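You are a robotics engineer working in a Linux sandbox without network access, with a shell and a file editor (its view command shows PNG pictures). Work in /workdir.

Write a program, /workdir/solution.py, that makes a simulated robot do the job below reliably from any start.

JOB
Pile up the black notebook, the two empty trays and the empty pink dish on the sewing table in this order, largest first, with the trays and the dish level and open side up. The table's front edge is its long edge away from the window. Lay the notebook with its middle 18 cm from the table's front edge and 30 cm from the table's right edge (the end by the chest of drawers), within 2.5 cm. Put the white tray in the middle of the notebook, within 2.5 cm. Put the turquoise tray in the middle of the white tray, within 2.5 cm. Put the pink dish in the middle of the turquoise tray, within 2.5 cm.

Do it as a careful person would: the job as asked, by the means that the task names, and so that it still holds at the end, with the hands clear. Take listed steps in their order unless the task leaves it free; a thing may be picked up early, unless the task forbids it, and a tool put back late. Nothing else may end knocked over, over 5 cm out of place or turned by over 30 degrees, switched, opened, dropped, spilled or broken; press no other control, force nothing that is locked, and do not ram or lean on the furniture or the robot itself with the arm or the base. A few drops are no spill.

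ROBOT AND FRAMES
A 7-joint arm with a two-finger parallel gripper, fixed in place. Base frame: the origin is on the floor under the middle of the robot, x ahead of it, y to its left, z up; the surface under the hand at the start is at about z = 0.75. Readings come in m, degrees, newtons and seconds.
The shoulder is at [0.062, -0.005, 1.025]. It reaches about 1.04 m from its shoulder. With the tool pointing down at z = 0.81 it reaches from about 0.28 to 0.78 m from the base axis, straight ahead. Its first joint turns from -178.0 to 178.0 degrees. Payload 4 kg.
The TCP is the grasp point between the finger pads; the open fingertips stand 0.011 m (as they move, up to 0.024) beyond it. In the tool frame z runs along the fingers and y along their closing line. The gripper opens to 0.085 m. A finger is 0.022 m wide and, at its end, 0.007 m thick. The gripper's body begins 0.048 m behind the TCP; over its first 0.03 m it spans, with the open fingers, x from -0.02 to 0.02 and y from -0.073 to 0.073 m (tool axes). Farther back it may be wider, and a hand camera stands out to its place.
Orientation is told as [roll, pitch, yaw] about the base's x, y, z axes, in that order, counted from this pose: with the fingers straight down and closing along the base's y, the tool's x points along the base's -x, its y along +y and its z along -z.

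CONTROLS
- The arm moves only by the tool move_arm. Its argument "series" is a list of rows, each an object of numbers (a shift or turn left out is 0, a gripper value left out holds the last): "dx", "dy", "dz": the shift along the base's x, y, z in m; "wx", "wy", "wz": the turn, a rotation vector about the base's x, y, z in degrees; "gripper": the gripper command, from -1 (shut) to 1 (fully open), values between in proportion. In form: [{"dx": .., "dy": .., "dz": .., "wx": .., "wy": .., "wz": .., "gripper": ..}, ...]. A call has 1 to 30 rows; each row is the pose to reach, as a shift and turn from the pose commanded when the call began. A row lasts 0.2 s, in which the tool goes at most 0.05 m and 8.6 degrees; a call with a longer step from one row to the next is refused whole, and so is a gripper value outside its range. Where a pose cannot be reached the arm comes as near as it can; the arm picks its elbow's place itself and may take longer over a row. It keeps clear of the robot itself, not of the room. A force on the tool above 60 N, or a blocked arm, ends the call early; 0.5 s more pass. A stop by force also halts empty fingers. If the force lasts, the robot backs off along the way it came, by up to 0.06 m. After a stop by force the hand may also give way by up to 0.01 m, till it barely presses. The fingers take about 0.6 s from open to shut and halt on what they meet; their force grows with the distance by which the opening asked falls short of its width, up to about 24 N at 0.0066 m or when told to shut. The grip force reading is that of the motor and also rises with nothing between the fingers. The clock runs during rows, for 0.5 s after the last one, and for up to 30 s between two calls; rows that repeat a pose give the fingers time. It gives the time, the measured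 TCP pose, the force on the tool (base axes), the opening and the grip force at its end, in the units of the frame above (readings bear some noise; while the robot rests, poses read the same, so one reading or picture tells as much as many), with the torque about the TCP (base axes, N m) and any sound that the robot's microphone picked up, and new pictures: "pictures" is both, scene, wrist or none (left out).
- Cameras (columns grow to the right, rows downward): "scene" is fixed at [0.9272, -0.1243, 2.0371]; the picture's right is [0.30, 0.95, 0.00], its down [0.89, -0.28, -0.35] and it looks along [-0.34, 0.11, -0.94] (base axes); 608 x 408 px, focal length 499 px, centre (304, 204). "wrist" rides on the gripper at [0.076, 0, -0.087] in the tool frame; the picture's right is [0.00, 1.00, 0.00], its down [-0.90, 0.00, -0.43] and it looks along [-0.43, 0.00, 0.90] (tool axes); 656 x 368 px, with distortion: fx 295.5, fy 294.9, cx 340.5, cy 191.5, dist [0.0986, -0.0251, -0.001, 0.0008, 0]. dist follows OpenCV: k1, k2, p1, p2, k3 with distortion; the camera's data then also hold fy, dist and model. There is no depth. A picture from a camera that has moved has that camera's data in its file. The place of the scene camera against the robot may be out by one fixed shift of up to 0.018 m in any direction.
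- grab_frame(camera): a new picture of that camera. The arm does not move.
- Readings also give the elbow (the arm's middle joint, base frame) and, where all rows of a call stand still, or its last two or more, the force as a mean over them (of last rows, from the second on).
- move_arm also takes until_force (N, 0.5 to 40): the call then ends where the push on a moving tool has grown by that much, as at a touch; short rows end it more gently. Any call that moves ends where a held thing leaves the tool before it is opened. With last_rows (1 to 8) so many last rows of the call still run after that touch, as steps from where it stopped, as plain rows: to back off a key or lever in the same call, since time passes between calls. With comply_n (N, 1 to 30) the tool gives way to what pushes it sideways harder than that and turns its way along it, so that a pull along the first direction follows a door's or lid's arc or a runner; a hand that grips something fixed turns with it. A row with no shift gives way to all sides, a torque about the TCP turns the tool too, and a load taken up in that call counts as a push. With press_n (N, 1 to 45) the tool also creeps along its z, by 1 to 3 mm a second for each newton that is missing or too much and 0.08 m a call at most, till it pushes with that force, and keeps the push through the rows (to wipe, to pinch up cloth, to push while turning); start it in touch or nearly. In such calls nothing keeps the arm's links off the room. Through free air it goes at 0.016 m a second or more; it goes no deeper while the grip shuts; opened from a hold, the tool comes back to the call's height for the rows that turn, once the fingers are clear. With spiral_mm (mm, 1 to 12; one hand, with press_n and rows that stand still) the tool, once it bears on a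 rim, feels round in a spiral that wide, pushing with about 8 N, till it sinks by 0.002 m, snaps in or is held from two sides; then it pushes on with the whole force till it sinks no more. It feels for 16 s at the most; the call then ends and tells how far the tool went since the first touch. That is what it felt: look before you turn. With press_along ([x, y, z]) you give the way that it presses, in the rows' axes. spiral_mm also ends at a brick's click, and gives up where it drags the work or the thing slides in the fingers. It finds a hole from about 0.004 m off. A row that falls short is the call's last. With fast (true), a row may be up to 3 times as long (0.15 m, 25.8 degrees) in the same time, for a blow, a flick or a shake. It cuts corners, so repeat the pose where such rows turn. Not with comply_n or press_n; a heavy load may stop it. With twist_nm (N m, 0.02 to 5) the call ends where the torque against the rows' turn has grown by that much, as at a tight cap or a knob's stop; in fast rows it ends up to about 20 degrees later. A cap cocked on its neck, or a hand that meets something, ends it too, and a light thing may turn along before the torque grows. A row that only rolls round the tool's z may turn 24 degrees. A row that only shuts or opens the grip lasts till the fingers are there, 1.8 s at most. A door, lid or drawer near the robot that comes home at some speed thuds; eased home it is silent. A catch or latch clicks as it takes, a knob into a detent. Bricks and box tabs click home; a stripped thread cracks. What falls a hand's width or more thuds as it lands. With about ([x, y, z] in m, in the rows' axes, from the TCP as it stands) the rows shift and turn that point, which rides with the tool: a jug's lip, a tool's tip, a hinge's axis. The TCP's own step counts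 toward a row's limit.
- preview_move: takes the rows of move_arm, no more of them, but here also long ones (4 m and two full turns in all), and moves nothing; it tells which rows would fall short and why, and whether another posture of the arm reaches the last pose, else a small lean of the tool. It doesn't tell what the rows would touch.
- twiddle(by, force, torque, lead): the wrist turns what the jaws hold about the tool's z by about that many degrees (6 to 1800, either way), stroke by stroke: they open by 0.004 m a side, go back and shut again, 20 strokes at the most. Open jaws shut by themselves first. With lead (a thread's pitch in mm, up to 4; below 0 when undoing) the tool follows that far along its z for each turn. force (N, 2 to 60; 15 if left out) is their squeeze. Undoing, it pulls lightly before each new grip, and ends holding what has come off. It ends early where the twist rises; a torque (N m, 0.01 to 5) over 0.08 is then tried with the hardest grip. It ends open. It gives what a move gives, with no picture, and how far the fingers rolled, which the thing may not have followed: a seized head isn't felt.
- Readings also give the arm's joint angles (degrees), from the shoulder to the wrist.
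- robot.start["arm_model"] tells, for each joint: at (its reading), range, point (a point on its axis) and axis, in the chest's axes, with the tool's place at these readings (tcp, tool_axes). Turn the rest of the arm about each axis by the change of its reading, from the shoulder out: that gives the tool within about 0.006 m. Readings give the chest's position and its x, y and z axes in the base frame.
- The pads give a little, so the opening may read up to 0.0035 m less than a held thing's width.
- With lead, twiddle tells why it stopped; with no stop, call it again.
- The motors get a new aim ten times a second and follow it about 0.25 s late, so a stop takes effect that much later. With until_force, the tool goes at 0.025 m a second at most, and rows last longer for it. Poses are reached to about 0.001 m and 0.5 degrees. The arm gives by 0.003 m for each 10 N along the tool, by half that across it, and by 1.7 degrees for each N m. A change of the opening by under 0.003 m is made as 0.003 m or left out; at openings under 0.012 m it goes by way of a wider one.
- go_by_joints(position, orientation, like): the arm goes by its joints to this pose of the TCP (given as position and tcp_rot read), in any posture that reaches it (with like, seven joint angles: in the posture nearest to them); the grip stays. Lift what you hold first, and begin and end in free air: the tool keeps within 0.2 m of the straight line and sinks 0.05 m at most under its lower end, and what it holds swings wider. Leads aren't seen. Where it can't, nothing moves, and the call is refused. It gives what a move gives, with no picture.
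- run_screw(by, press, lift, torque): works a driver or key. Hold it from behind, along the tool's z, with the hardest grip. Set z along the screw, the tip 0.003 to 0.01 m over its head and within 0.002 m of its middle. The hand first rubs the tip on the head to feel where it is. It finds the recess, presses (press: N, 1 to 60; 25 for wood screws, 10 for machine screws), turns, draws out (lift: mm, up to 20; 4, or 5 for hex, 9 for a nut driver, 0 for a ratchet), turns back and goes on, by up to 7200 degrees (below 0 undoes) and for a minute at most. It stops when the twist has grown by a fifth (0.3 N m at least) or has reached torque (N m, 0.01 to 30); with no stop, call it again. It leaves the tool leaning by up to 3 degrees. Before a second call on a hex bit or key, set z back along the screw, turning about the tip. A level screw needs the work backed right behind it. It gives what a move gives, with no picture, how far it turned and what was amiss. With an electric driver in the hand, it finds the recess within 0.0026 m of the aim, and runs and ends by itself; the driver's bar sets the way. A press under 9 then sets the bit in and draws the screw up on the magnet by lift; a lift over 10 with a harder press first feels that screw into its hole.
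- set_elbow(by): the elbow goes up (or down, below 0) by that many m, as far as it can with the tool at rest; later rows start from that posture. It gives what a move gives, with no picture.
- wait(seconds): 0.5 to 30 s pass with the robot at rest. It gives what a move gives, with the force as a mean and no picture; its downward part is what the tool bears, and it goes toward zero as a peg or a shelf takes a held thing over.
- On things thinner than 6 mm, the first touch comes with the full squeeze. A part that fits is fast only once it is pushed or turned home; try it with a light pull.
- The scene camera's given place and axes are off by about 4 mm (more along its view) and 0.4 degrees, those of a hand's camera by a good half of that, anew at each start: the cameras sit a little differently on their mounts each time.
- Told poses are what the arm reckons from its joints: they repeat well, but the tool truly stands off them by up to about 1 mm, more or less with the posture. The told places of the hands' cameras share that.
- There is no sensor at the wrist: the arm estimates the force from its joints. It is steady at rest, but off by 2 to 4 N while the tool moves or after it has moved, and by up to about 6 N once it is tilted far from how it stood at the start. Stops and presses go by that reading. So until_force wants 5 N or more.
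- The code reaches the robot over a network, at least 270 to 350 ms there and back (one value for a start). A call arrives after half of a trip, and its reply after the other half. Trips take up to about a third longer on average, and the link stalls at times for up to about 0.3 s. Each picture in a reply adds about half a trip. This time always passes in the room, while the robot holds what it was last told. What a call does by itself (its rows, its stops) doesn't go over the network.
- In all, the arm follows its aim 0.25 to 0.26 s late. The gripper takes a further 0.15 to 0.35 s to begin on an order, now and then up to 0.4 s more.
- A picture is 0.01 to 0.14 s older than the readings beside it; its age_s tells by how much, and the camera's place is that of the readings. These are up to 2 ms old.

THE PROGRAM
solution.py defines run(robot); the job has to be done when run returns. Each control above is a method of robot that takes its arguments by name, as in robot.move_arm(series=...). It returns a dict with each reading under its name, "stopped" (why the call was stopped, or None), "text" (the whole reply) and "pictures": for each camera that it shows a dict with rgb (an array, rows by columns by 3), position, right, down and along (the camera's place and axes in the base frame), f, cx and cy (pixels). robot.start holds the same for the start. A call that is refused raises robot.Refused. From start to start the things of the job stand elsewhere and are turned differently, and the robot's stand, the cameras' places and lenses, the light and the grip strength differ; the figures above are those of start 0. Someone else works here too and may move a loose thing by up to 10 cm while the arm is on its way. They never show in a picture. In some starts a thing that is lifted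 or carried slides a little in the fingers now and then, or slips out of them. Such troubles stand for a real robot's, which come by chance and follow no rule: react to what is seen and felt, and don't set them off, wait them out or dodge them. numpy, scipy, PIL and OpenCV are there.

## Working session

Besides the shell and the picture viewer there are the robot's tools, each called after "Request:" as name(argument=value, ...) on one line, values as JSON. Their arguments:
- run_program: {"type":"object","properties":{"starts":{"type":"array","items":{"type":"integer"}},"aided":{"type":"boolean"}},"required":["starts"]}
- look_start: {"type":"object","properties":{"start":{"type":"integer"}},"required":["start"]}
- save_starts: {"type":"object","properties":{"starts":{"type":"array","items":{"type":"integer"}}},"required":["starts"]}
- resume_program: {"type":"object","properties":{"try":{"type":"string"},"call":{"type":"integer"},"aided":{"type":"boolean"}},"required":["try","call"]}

Start 0 reads:
t: 0.0
position: [0.5107, 0.2963, 0.96]
tcp_rot: [0.0, 0.0, 0.0]
wrist_force: [0.0, 0.0, 0.0]
wrist_torque: [0.0, 0.0, 0.0]
gripper_width: 0.0852
finger_force: 0.0
joint angles: [26.3, 35.8, -12.4, 73.2, 7.6, 71.8, 141.1]
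elbow: [0.282, 0.1039, 1.367]
chest position: [-0.0, -0.0001, 1.0248]
chest axes: [[1.0, -0.0002, 0.0], [0.0002, 1.0, 0.0], [0.0, 0.0, 1.0]]
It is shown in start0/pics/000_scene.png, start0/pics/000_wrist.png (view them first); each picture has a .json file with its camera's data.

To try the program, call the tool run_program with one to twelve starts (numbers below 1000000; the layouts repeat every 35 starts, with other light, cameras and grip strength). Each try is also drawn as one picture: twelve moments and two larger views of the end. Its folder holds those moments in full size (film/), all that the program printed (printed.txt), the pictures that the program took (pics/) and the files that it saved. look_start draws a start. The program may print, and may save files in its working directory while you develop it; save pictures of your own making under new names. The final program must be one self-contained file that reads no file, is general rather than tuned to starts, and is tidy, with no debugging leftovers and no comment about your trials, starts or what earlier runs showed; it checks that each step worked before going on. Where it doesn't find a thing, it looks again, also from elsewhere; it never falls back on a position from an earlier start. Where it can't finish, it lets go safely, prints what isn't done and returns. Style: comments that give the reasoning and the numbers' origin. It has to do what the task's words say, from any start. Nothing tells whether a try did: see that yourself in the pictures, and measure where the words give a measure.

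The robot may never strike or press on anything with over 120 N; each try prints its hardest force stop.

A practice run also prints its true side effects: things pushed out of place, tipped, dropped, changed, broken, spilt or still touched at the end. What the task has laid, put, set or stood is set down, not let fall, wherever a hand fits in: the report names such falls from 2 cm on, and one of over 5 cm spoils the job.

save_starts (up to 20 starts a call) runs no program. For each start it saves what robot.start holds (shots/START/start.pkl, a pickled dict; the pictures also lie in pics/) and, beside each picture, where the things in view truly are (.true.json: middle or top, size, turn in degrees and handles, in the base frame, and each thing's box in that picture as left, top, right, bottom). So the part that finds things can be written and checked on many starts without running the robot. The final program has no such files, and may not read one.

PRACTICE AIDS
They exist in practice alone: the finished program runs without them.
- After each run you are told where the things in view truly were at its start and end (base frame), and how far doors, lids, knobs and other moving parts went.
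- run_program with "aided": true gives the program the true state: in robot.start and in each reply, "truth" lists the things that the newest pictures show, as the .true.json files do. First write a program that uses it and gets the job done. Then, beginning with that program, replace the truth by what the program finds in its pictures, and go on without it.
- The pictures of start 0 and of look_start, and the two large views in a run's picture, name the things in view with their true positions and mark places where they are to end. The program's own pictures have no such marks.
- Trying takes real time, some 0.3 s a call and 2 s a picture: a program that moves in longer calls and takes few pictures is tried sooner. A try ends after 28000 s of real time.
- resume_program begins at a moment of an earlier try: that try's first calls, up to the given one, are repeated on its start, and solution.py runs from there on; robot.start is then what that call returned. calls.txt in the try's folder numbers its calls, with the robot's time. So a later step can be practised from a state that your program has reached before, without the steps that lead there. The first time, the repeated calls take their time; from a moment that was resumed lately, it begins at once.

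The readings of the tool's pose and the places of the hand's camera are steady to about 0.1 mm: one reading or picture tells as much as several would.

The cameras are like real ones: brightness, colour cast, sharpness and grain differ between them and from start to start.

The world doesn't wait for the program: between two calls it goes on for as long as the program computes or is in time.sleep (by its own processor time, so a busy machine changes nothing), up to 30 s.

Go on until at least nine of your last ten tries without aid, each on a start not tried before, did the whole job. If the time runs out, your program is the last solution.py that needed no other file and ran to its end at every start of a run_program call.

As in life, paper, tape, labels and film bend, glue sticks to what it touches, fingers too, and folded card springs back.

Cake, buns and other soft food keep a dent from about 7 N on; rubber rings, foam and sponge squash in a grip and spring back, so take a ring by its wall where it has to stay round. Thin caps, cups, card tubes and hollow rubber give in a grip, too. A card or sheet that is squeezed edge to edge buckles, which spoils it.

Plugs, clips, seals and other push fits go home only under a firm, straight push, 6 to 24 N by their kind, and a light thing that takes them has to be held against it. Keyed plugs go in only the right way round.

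```bash
cd /workdir; ls -laR . | head -50; cat start0/pics/*.json; nproc; free -g; python3 -c "import cv2, numpy, scipy; print(cv2.__version__, numpy.__version__, scipy.__version__)"
```

```text
.:
total 16
drwxr-xr-x  4 agent agent 4096 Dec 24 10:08 .
drwxr-xr-x 22 root  root  4096 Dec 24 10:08 ..
drwxr-xr-x  2 agent agent 4096 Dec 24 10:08 pics
drwxr-xr-x  3 agent agent 4096 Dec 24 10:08 start0

./pics:
total 8
drwxr-xr-x 2 agent agent 4096 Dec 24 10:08 .
drwxr-xr-x 4 agent agent 4096 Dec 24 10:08 ..

./start0:
total 12
drwxr-xr-x 3 agent agent 4096 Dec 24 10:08 .
drwxr-xr-x 4 agent agent 4096 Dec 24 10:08 ..
drwxr-xr-x 2 agent agent 4096 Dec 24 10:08 pics

./start0/pics:
total 664
drwxr-xr-x 2 agent agent   4096 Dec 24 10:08 .
drwxr-xr-x 3 agent agent   4096 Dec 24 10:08 ..
-rw-r--r-- 1 agent agent    198 Jan  1  1970 000_scene.json
-rw-r--r-- 1 agent agent 406281 Jan  1  1970 000_scene.png
-rw-r--r-- 1 agent agent    275 Jan  1  1970 000_wrist.json
-rw-r--r-- 1 agent agent 251908 Jan  1  1970 000_wrist.png
{"position": [0.9272, -0.1243, 2.0371], "right": [0.2988, 0.9543, 0.0], "down": [0.8923, -0.2794, -0.3545], "along": [-0.3383, 0.1059, -0.9351], "f": 498.9, "cx": 304.0, "cy": 204.0, "age_s": 0.054}{"position": [0.4358, 0.2962, 1.0481], "right": [0.0022, 1.0, -0.0005], "down": [0.9027, -0.0018, 0.4302], "along": [0.4302, -0.0015, -0.9027], "f": 295.5, "cx": 340.5, "cy": 191.5, "fy": 294.9, "dist": [0.0986, -0.0251, -0.001, 0.0008, 0], "model": "radial", "age_s": 0.047}2
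               total        used        free      shared  buff/cache   available
Mem:               3           0           3           0           0           3
Swap:              0           0           0
4.12.0 2.3.5 1.16.1
```

View /workdir/start0/pics/000_scene.png

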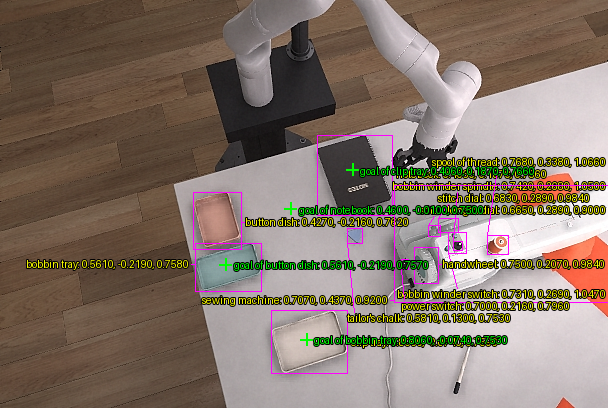

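View /workdir/start0/pics/000_wrist.png

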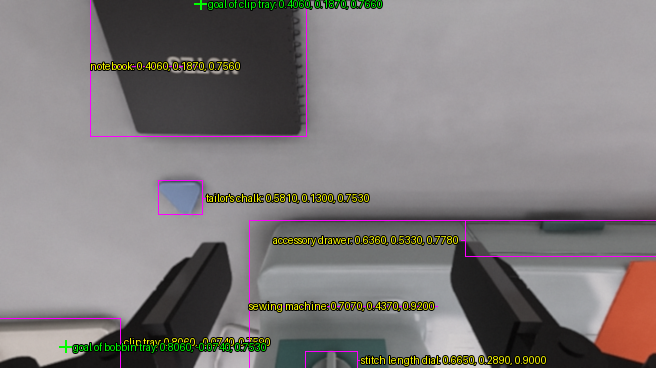

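Request:
save_starts(starts=[0,1,2,3,4,5,6,7,8,9,10,11,12,13,14,15,16,17,18,19])

```text
shots/0: start.pkl, pics/000_scene.true.json, pics/000_wrist.true.json
shots/1: start.pkl, pics/000_scene.true.json, pics/000_wrist.true.json
shots/2: start.pkl, pics/000_scene.true.json, pics/000_wrist.true.json
shots/3: start.pkl, pics/000_scene.true.json, pics/000_wrist.true.json
shots/4: start.pkl, pics/000_scene.true.json, pics/000_wrist.true.json
shots/5: start.pkl, pics/000_scene.true.json, pics/000_wrist.true.json
shots/6: start.pkl, pics/000_scene.true.json, pics/000_wrist.true.json
shots/7: start.pkl, pics/000_scene.true.json, pics/000_wrist.true.json
shots/8: start.pkl, pics/000_scene.true.json, pics/000_wrist.true.json
shots/9: start.pkl, pics/000_scene.true.json, pics/000_wrist.true.json
shots/10: start.pkl, pics/000_scene.true.json, pics/000_wrist.true.json
shots/11: start.pkl, pics/000_scene.true.json, pics/000_wrist.true.json
shots/12: start.pkl, pics/000_scene.true.json, pics/000_wrist.true.json
shots/13: start.pkl, pics/000_scene.true.json, pics/000_wrist.true.json
shots/14: start.pkl, pics/000_scene.true.json, pics/000_wrist.true.json
shots/15: start.pkl, pics/000_scene.true.json, pics/000_wrist.true.json
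shots/16: start.pkl, pics/000_scene.true.json, pics/000_wrist.true.json
shots/17: start.pkl, pics/000_scene.true.json, pics/000_wrist.true.json
shots/18: start.pkl, pics/000_scene.true.json, pics/000_wrist.true.json
shots/19: start.pkl, pics/000_scene.true.json, pics/000_wrist.true.json
```

```bash
cd /workdir; ls -R shots/0; cat shots/0/pics/000_scene.true.json; echo; python3 -c "
import pickle
s=pickle.load(open('shots/0/start.pkl','rb'))
for k,v in s.items():
    if k=='pictures':
        for c,p in v.items(): print(c,{a:(b if a!='rgb' else b.shape) for a,b in p.items()})
    else: print(k,v)
"
```

```text
shots/0:
pics
start.pkl

shots/0/pics:
000_scene.json
000_scene.png
000_scene.true.json
000_wrist.json
000_wrist.png
000_wrist.true.json
{"time_s": 0.0, "things": [{"name": "notebook", "centre": [0.406, 0.187, 0.756], "size": [0.155, 0.21, 0.013], "yaw": -90.0, "tilt": 0, "foot_top_z": [0.75, 0.763], "box": [317, 135, 392, 215]}, {"name": "front of the sewing table", "top": [0.405, 0.55, 0.75], "size": [1.6, 0.23], "yaw": -90.0}, {"name": "clip tray", "centre": [0.806, -0.074, 0.759], "size": [0.17, 0.11, 0.018], "yaw": -90.0, "tilt": 0, "foot_top_z": [0.75, 0.768], "box": [271, 310, 347, 373]}, {"name": "bobbin tray", "centre": [0.561, -0.219, 0.758], "size": [0.16, 0.09, 0.016], "yaw": -90.0, "tilt": 0, "foot_top_z": [0.75, 0.766], "box": [195, 243, 261, 291]}, {"name": "clip tray", "top": [0.806, -0.074, 0.753], "size": [0.16, 0.1], "yaw": -90.0}, {"name": "button dish", "centre": [0.427, -0.216, 0.762], "size": [0.1, 0.14, 0.024], "yaw": -90.0, "tilt": 0, "foot_top_z": [0.75, 0.774], "box": [193, 192, 241, 249]}, {"name": "stitch length dial", "centre": [0.665, 0.289, 0.9], "handles": [[0.658, 0.289, 0.901]], "moves": "turns", "axis": [0.98, 0.0, -0.21], "pivot":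 [0.673, 0.289, 0.898], "now": 60.0, "shut_open": [0.0, 120.0], "box": [428, 225, 440, 236]}, {"name": "stitch dial", "centre": [0.683, 0.289, 0.984], "handles": [[0.676, 0.289, 0.985]], "moves": "turns", "axis": [0.98, 0.0, -0.21], "pivot": [0.69, 0.289, 0.982], "now": 0.0, "shut_open": [0.0, 120.0], "box": [438, 218, 458, 232]}, {"name": "bobbin winder switch", "centre": [0.731, 0.269, 1.047], "handles": [[0.72, 0.269, 1.053]], "moves": "slides", "axis": [0.0, -1.0, 0.0], "now": 0.0, "shut_open": [0.0, 0.007], "box": [448, 232, 466, 253]}, {"name": "bobbin winder spindle", "centre": [0.742, 0.268, 1.05], "moves": "turns", "axis": [0.0, 0.0, 1.0], "pivot": [0.742, 0.268, 1.047], "now": 0.0, "shut_open": [0.0, 360.0], "box": [453, 241, 462, 250]}, {"name": "sewing machine", "centre": [0.707, 0.437, 0.92], "size": [0.45, 0.192, 0.34], "yaw": -90.0, "tilt": 0, "foot_top_z": [0.75, 1.09], "box": [394, 185, 608, 302]}, {"name": "handwheel", "centre": [0.75, 0.207, 0.984], "handles": [[0.75, 0.204, 0.984]], "moves": "turns", "axis": [0.0, -1.0, 0.0], "pivot": [0.75, 0.219, 0.984], "now": 0.0, "shut_open": [0.0, 360.0], "box": [414, 247, 438, 283]}, {"name": "power switch", "centre": [0.7, 0.216, 0.796], "handles": [[0.7, 0.213, 0.797]], "moves": "turns", "axis": [-1.0, 0.0, 0.0], "pivot": [0.7, 0.218, 0.796], "now": 24.0, "shut_open": [0.0, 24.0], "box": [401, 259, 408, 269]}, {"name": "tailor's chalk", "centre": [0.581, 0.13, 0.753], "size": [0.042, 0.039, 0.007], "yaw": -90.0, "tilt": 0, "foot_top_z": [0.75, 0.757], "box": [347, 228, 362, 243]}, {"name": "spool of thread", "centre": [0.768, 0.338, 1.066], "size": [0.028, 0.028, 0.043], "yaw": -90.0, "tilt": 0, "foot_top_z": [1.045, 1.088], "box": [487, 235, 508, 254]}, {"name": "accessory drawer", "centre": [0.636, 0.533, 0.778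], "handles": [[0.605, 0.533, 0.772]], "moves": "slides", "axis": [-1.0, 0.0, 0.0], "now": 0.0, "shut_open": [0.0, 0.056]}]}
stopped None
text t: 0.0
position: [0.5107, 0.2963, 0.96]
tcp_rot: [0.0, 0.0, 0.0]
wrist_force: [0.0, 0.0, 0.0]
wrist_torque: [0.0, 0.0, 0.0]
gripper_width: 0.0852
finger_force: 0.0
joint angles: [26.3, 35.8, -12.4, 73.2, 7.6, 71.8, 141.1]
elbow: [0.282, 0.1039, 1.367]
chest position: [-0.0, -0.0001, 1.0248]
chest axes: [[1.0, -0.0002, 0.0], [0.0002, 1.0, 0.0], [0.0, 0.0, 1.0]]
t 0.0
position [0.5107, 0.2963, 0.96]
tcp_rot [0.0, 0.0, 0.0]
wrist_force [0.0, 0.0, 0.0]
wrist_torque [0.0, 0.0, 0.0]
gripper_width 0.0852
finger_force 0.0
joint angles [26.3, 35.8, -12.4, 73.2, 7.6, 71.8, 141.1]
elbow [0.282, 0.1039, 1.367]
chest position [-0.0, -0.0001, 1.0248]
chest axes [[1.0, -0.0002, 0.0], [0.0002, 1.0, 0.0], [0.0, 0.0, 1.0]]
scene {'position': array([ 0.9272, -0.1243,  2.0371]), 'right': array([0.2988, 0.9543, 0.    ]), 'down': array([ 0.8923, -0.2794, -0.3545]), 'along': array([-0.3383,  0.1059, -0.9351]), 'f': 498.9, 'cx': 304.0, 'cy': 204.0, 'age_s': 0.054, 'rgb': (408, 608, 3)}
wrist {'position': array([0.4358, 0.2962, 1.0481]), 'right': array([ 2.2e-03,  1.0e+00, -5.0e-04]), 'down': array([ 0.9027, -0.0018,  0.4302]), 'along': array([ 0.4302, -0.0015, -0.9027]), 'f': 295.5, 'cx': 340.5, 'cy': 191.5, 'fy': 294.9, 'dist': array([ 0.0986, -0.0251, -0.001 ,  0.0008,  0.    ]), 'model': 'radial', 'age_s': 0.047, 'rgb': (368, 656, 3)}
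arm_model {'at': [26.35, 35.8, -12.39, 73.17, 7.56, 71.84, 141.15], 'range': [[-175.0, 175.0], [-126.0, 126.0], [-175.0, 175.0], [2.0, 145.0], [-175.0, 175.0], [-117.0, 117.0], [-175.0, 175.0]], 'point': [[0.06, 0.0, -0.1284], [0.0624, -0.0048, 0.0], [0.1755, 0.0441, 0.1706], [0.282, 0.1038, 0.3421], [0.4325, 0.233, 0.2778], [0.5108, 0.2963, 0.2448], [0.5106, 0.2964, 0.0773]], 'axis': [[0.0, 0.0, 1.0], [-0.4438, 0.8961, 0.0], [-0.5242, -0.2596, -0.811], [-0.5894, 0.7981, 0.1255], [-0.7402, -0.5957, 0.312], [-0.6269, 0.7791, 0.0004], [0.0006, -0.0001, 1.0]], 'slides': [False, False, False, False, False, False, False], 'tcp': [0.5106, 0.2964, -0.0647], 'tool_axes': [[-1.0, 0.0006, 0.0006], [0.0006, 1.0, 0.0001], [-0.0006, 0.0001, -1.0]]}
```

```bash
cd /workdir; mkdir -p dev; cat > dev/mont.py <<'E'
import sys,cv2,numpy as np
def montage(files,out,cols=3,scale=1.0,labels=None):
    ims=[]
    for i,f in enumerate(files):
        im=cv2.imread(f) if isinstance(f,str) else f.copy()
        if scale!=1: im=cv2.resize(im,None,fx=scale,fy=scale,interpolation=cv2.INTER_AREA if scale<1 else cv2.INTER_CUBIC)
        cv2.putText(im,str(labels[i]) if labels is not None else (f[-34:] if isinstance(f,str) else str(i)),(4,16),0,0.5,(0,255,0),1)
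        ims.append(im)
    h=max(i.shape[0] for i in ims);w=max(i.shape[1] for i in ims)
    rows=(len(ims)+cols-1)//cols
    M=np.zeros((rows*h,cols*w,3),np.uint8)
    for i,im in enumerate(ims):
        M[i//cols*h:i//cols*h+im.shape[0],i%cols*w:i%cols*w+im.shape[1]]=im
    cv2.imwrite(out,M)
if __name__=='__main__':
    montage(sys.argv[4:],sys.argv[1],int(sys.argv[2]),float(sys.argv[3]))
E
python3 dev/mont.py dev/m1.png 3 1 shots/{0,1,2,3,4,5,6,7,8}/pics/000_scene.png; python3 dev/mont.py dev/m2.png 3 1 shots/{9,10,11,12,13,14,15,16,17}/pics/000_scene.png
```

```text
(no output)
```

View /workdir/dev/m1.png

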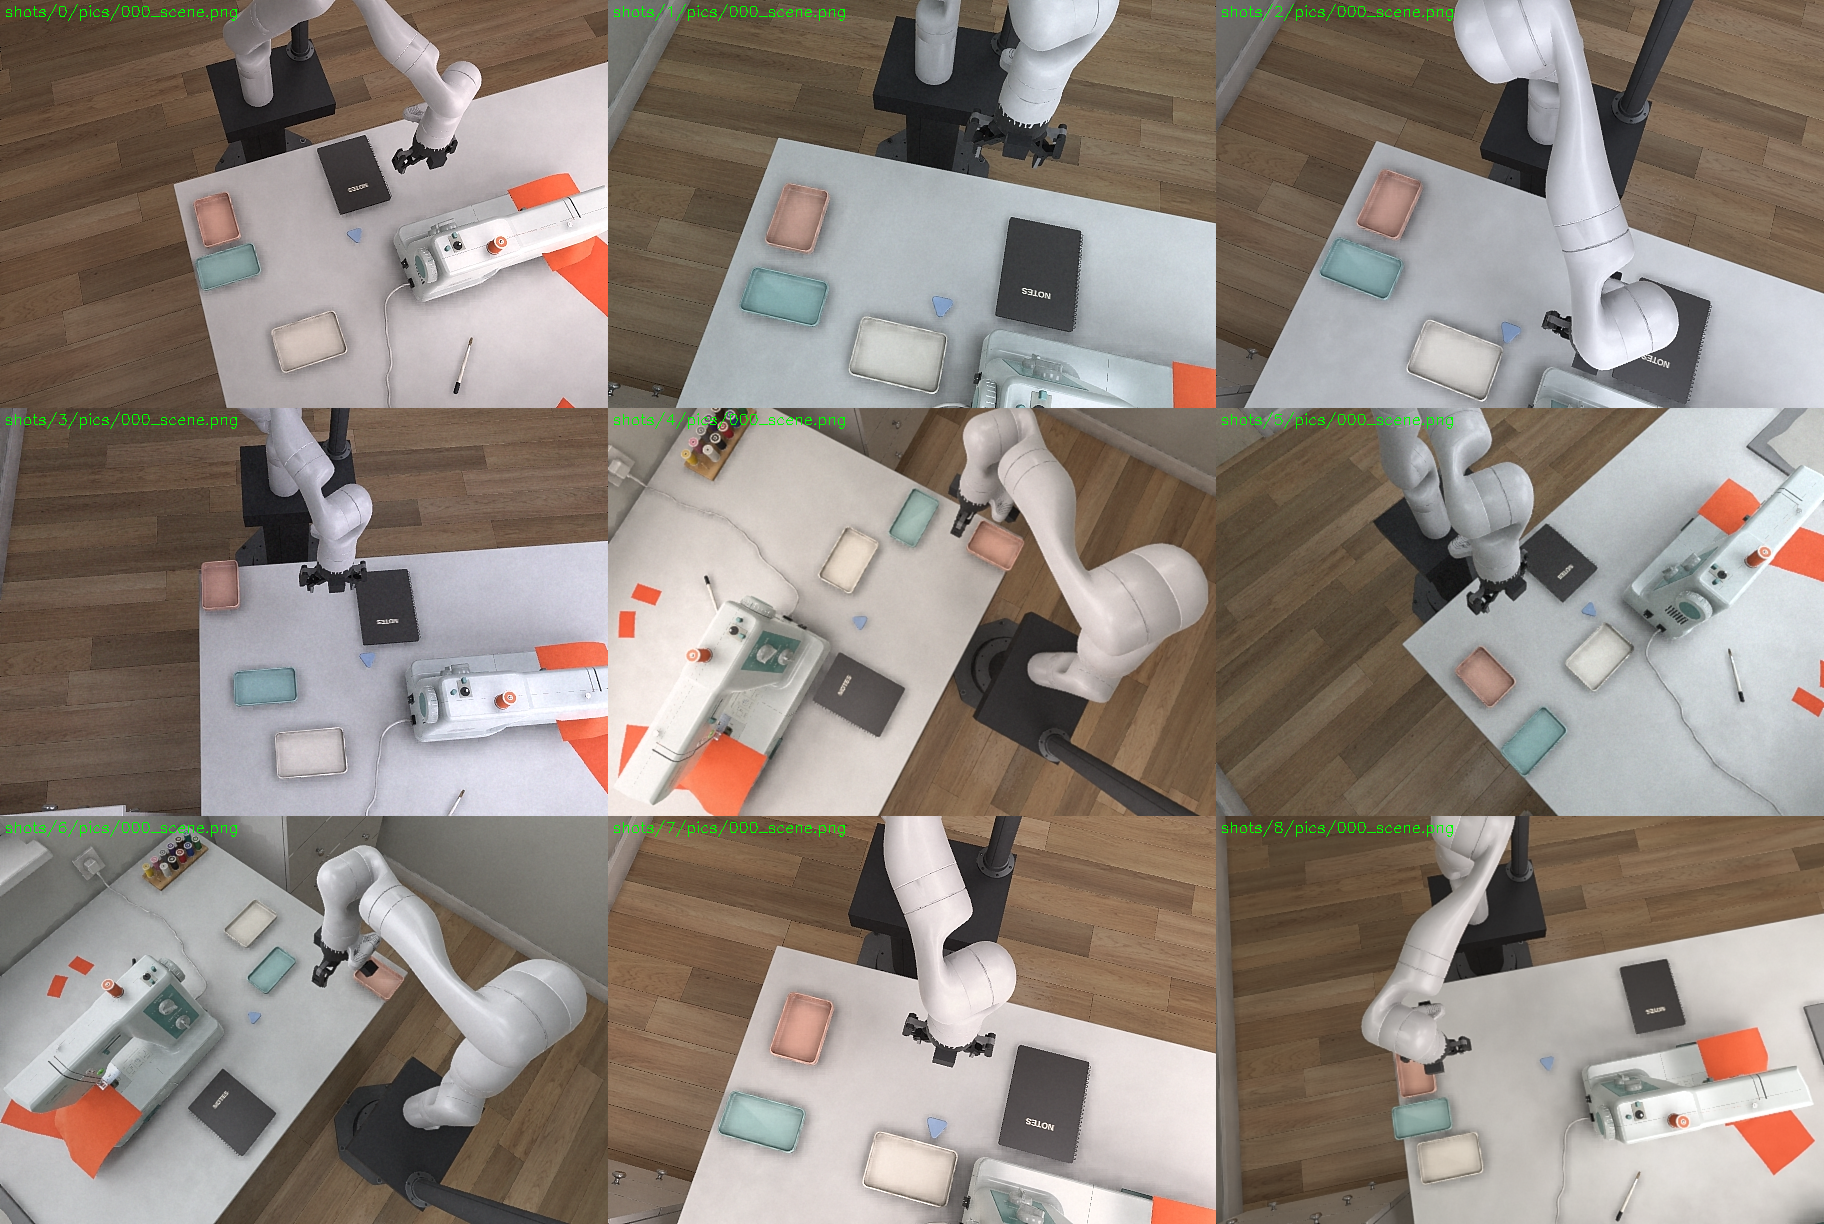

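View /workdir/dev/m2.png

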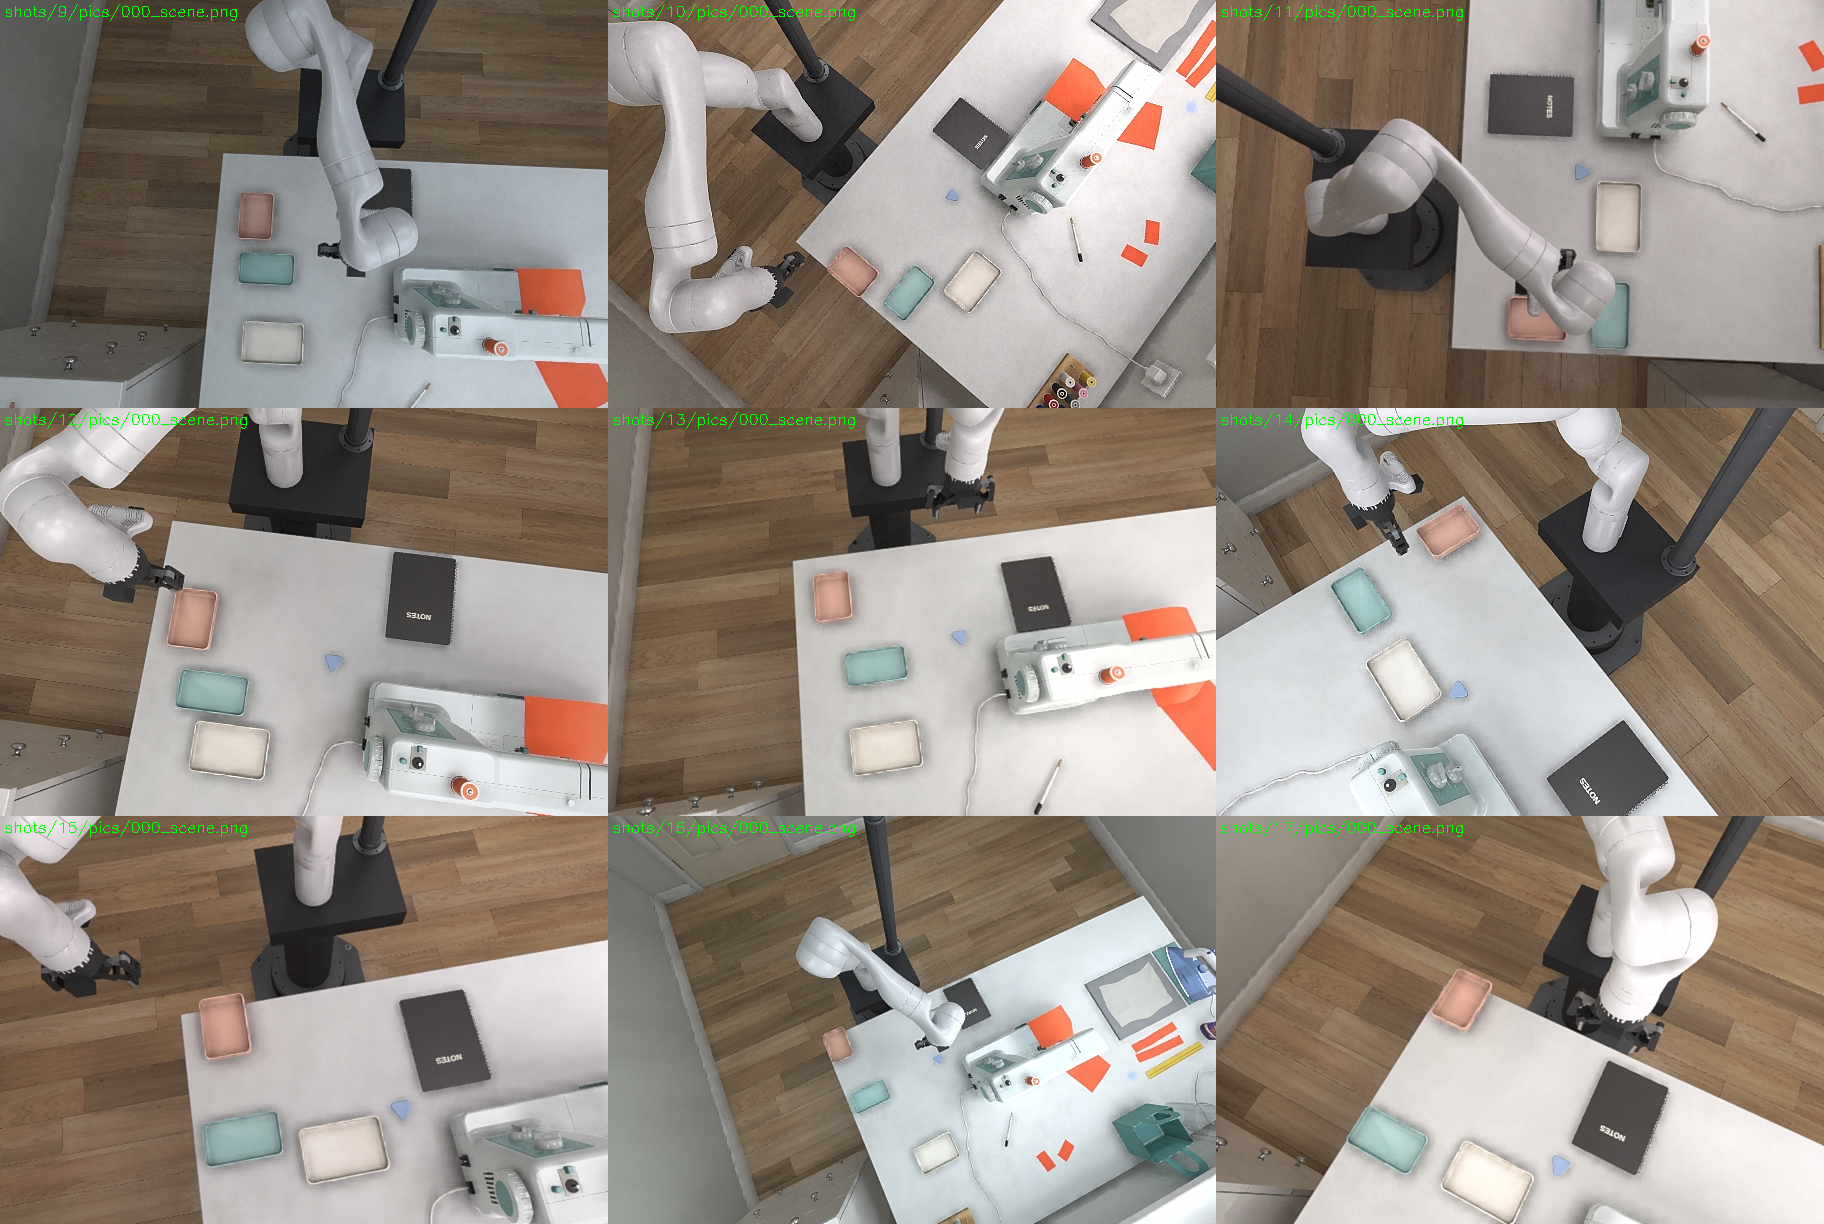

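Request:
save_starts(starts=[20,21,22,23,24,25,26,27,28,29,30,31,32,33,34,35,36,37,38,39])

```text
shots/20: start.pkl, pics/000_scene.true.json, pics/000_wrist.true.json
shots/21: start.pkl, pics/000_scene.true.json, pics/000_wrist.true.json
shots/22: start.pkl, pics/000_scene.true.json, pics/000_wrist.true.json
shots/23: start.pkl, pics/000_scene.true.json, pics/000_wrist.true.json
shots/24: start.pkl, pics/000_scene.true.json, pics/000_wrist.true.json
shots/25: start.pkl, pics/000_scene.true.json, pics/000_wrist.true.json
shots/26: start.pkl, pics/000_scene.true.json, pics/000_wrist.true.json
shots/27: start.pkl, pics/000_scene.true.json, pics/000_wrist.true.json
shots/28: start.pkl, pics/000_scene.true.json, pics/000_wrist.true.json
shots/29: start.pkl, pics/000_scene.true.json, pics/000_wrist.true.json
shots/30: start.pkl, pics/000_scene.true.json, pics/000_wrist.true.json
shots/31: start.pkl, pics/000_scene.true.json, pics/000_wrist.true.json
shots/32: start.pkl, pics/000_scene.true.json, pics/000_wrist.true.json
shots/33: start.pkl, pics/000_scene.true.json, pics/000_wrist.true.json
shots/34: start.pkl, pics/000_scene.true.json, pics/000_wrist.true.json
shots/35: start.pkl, pics/000_scene.true.json, pics/000_wrist.true.json
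shots/36: start.pkl, pics/000_scene.true.json, pics/000_wrist.true.json
shots/37: start.pkl, pics/000_scene.true.json, pics/000_wrist.true.json
shots/38: start.pkl, pics/000_scene.true.json, pics/000_wrist.true.json
shots/39: start.pkl, pics/000_scene.true.json, pics/000_wrist.true.json
```

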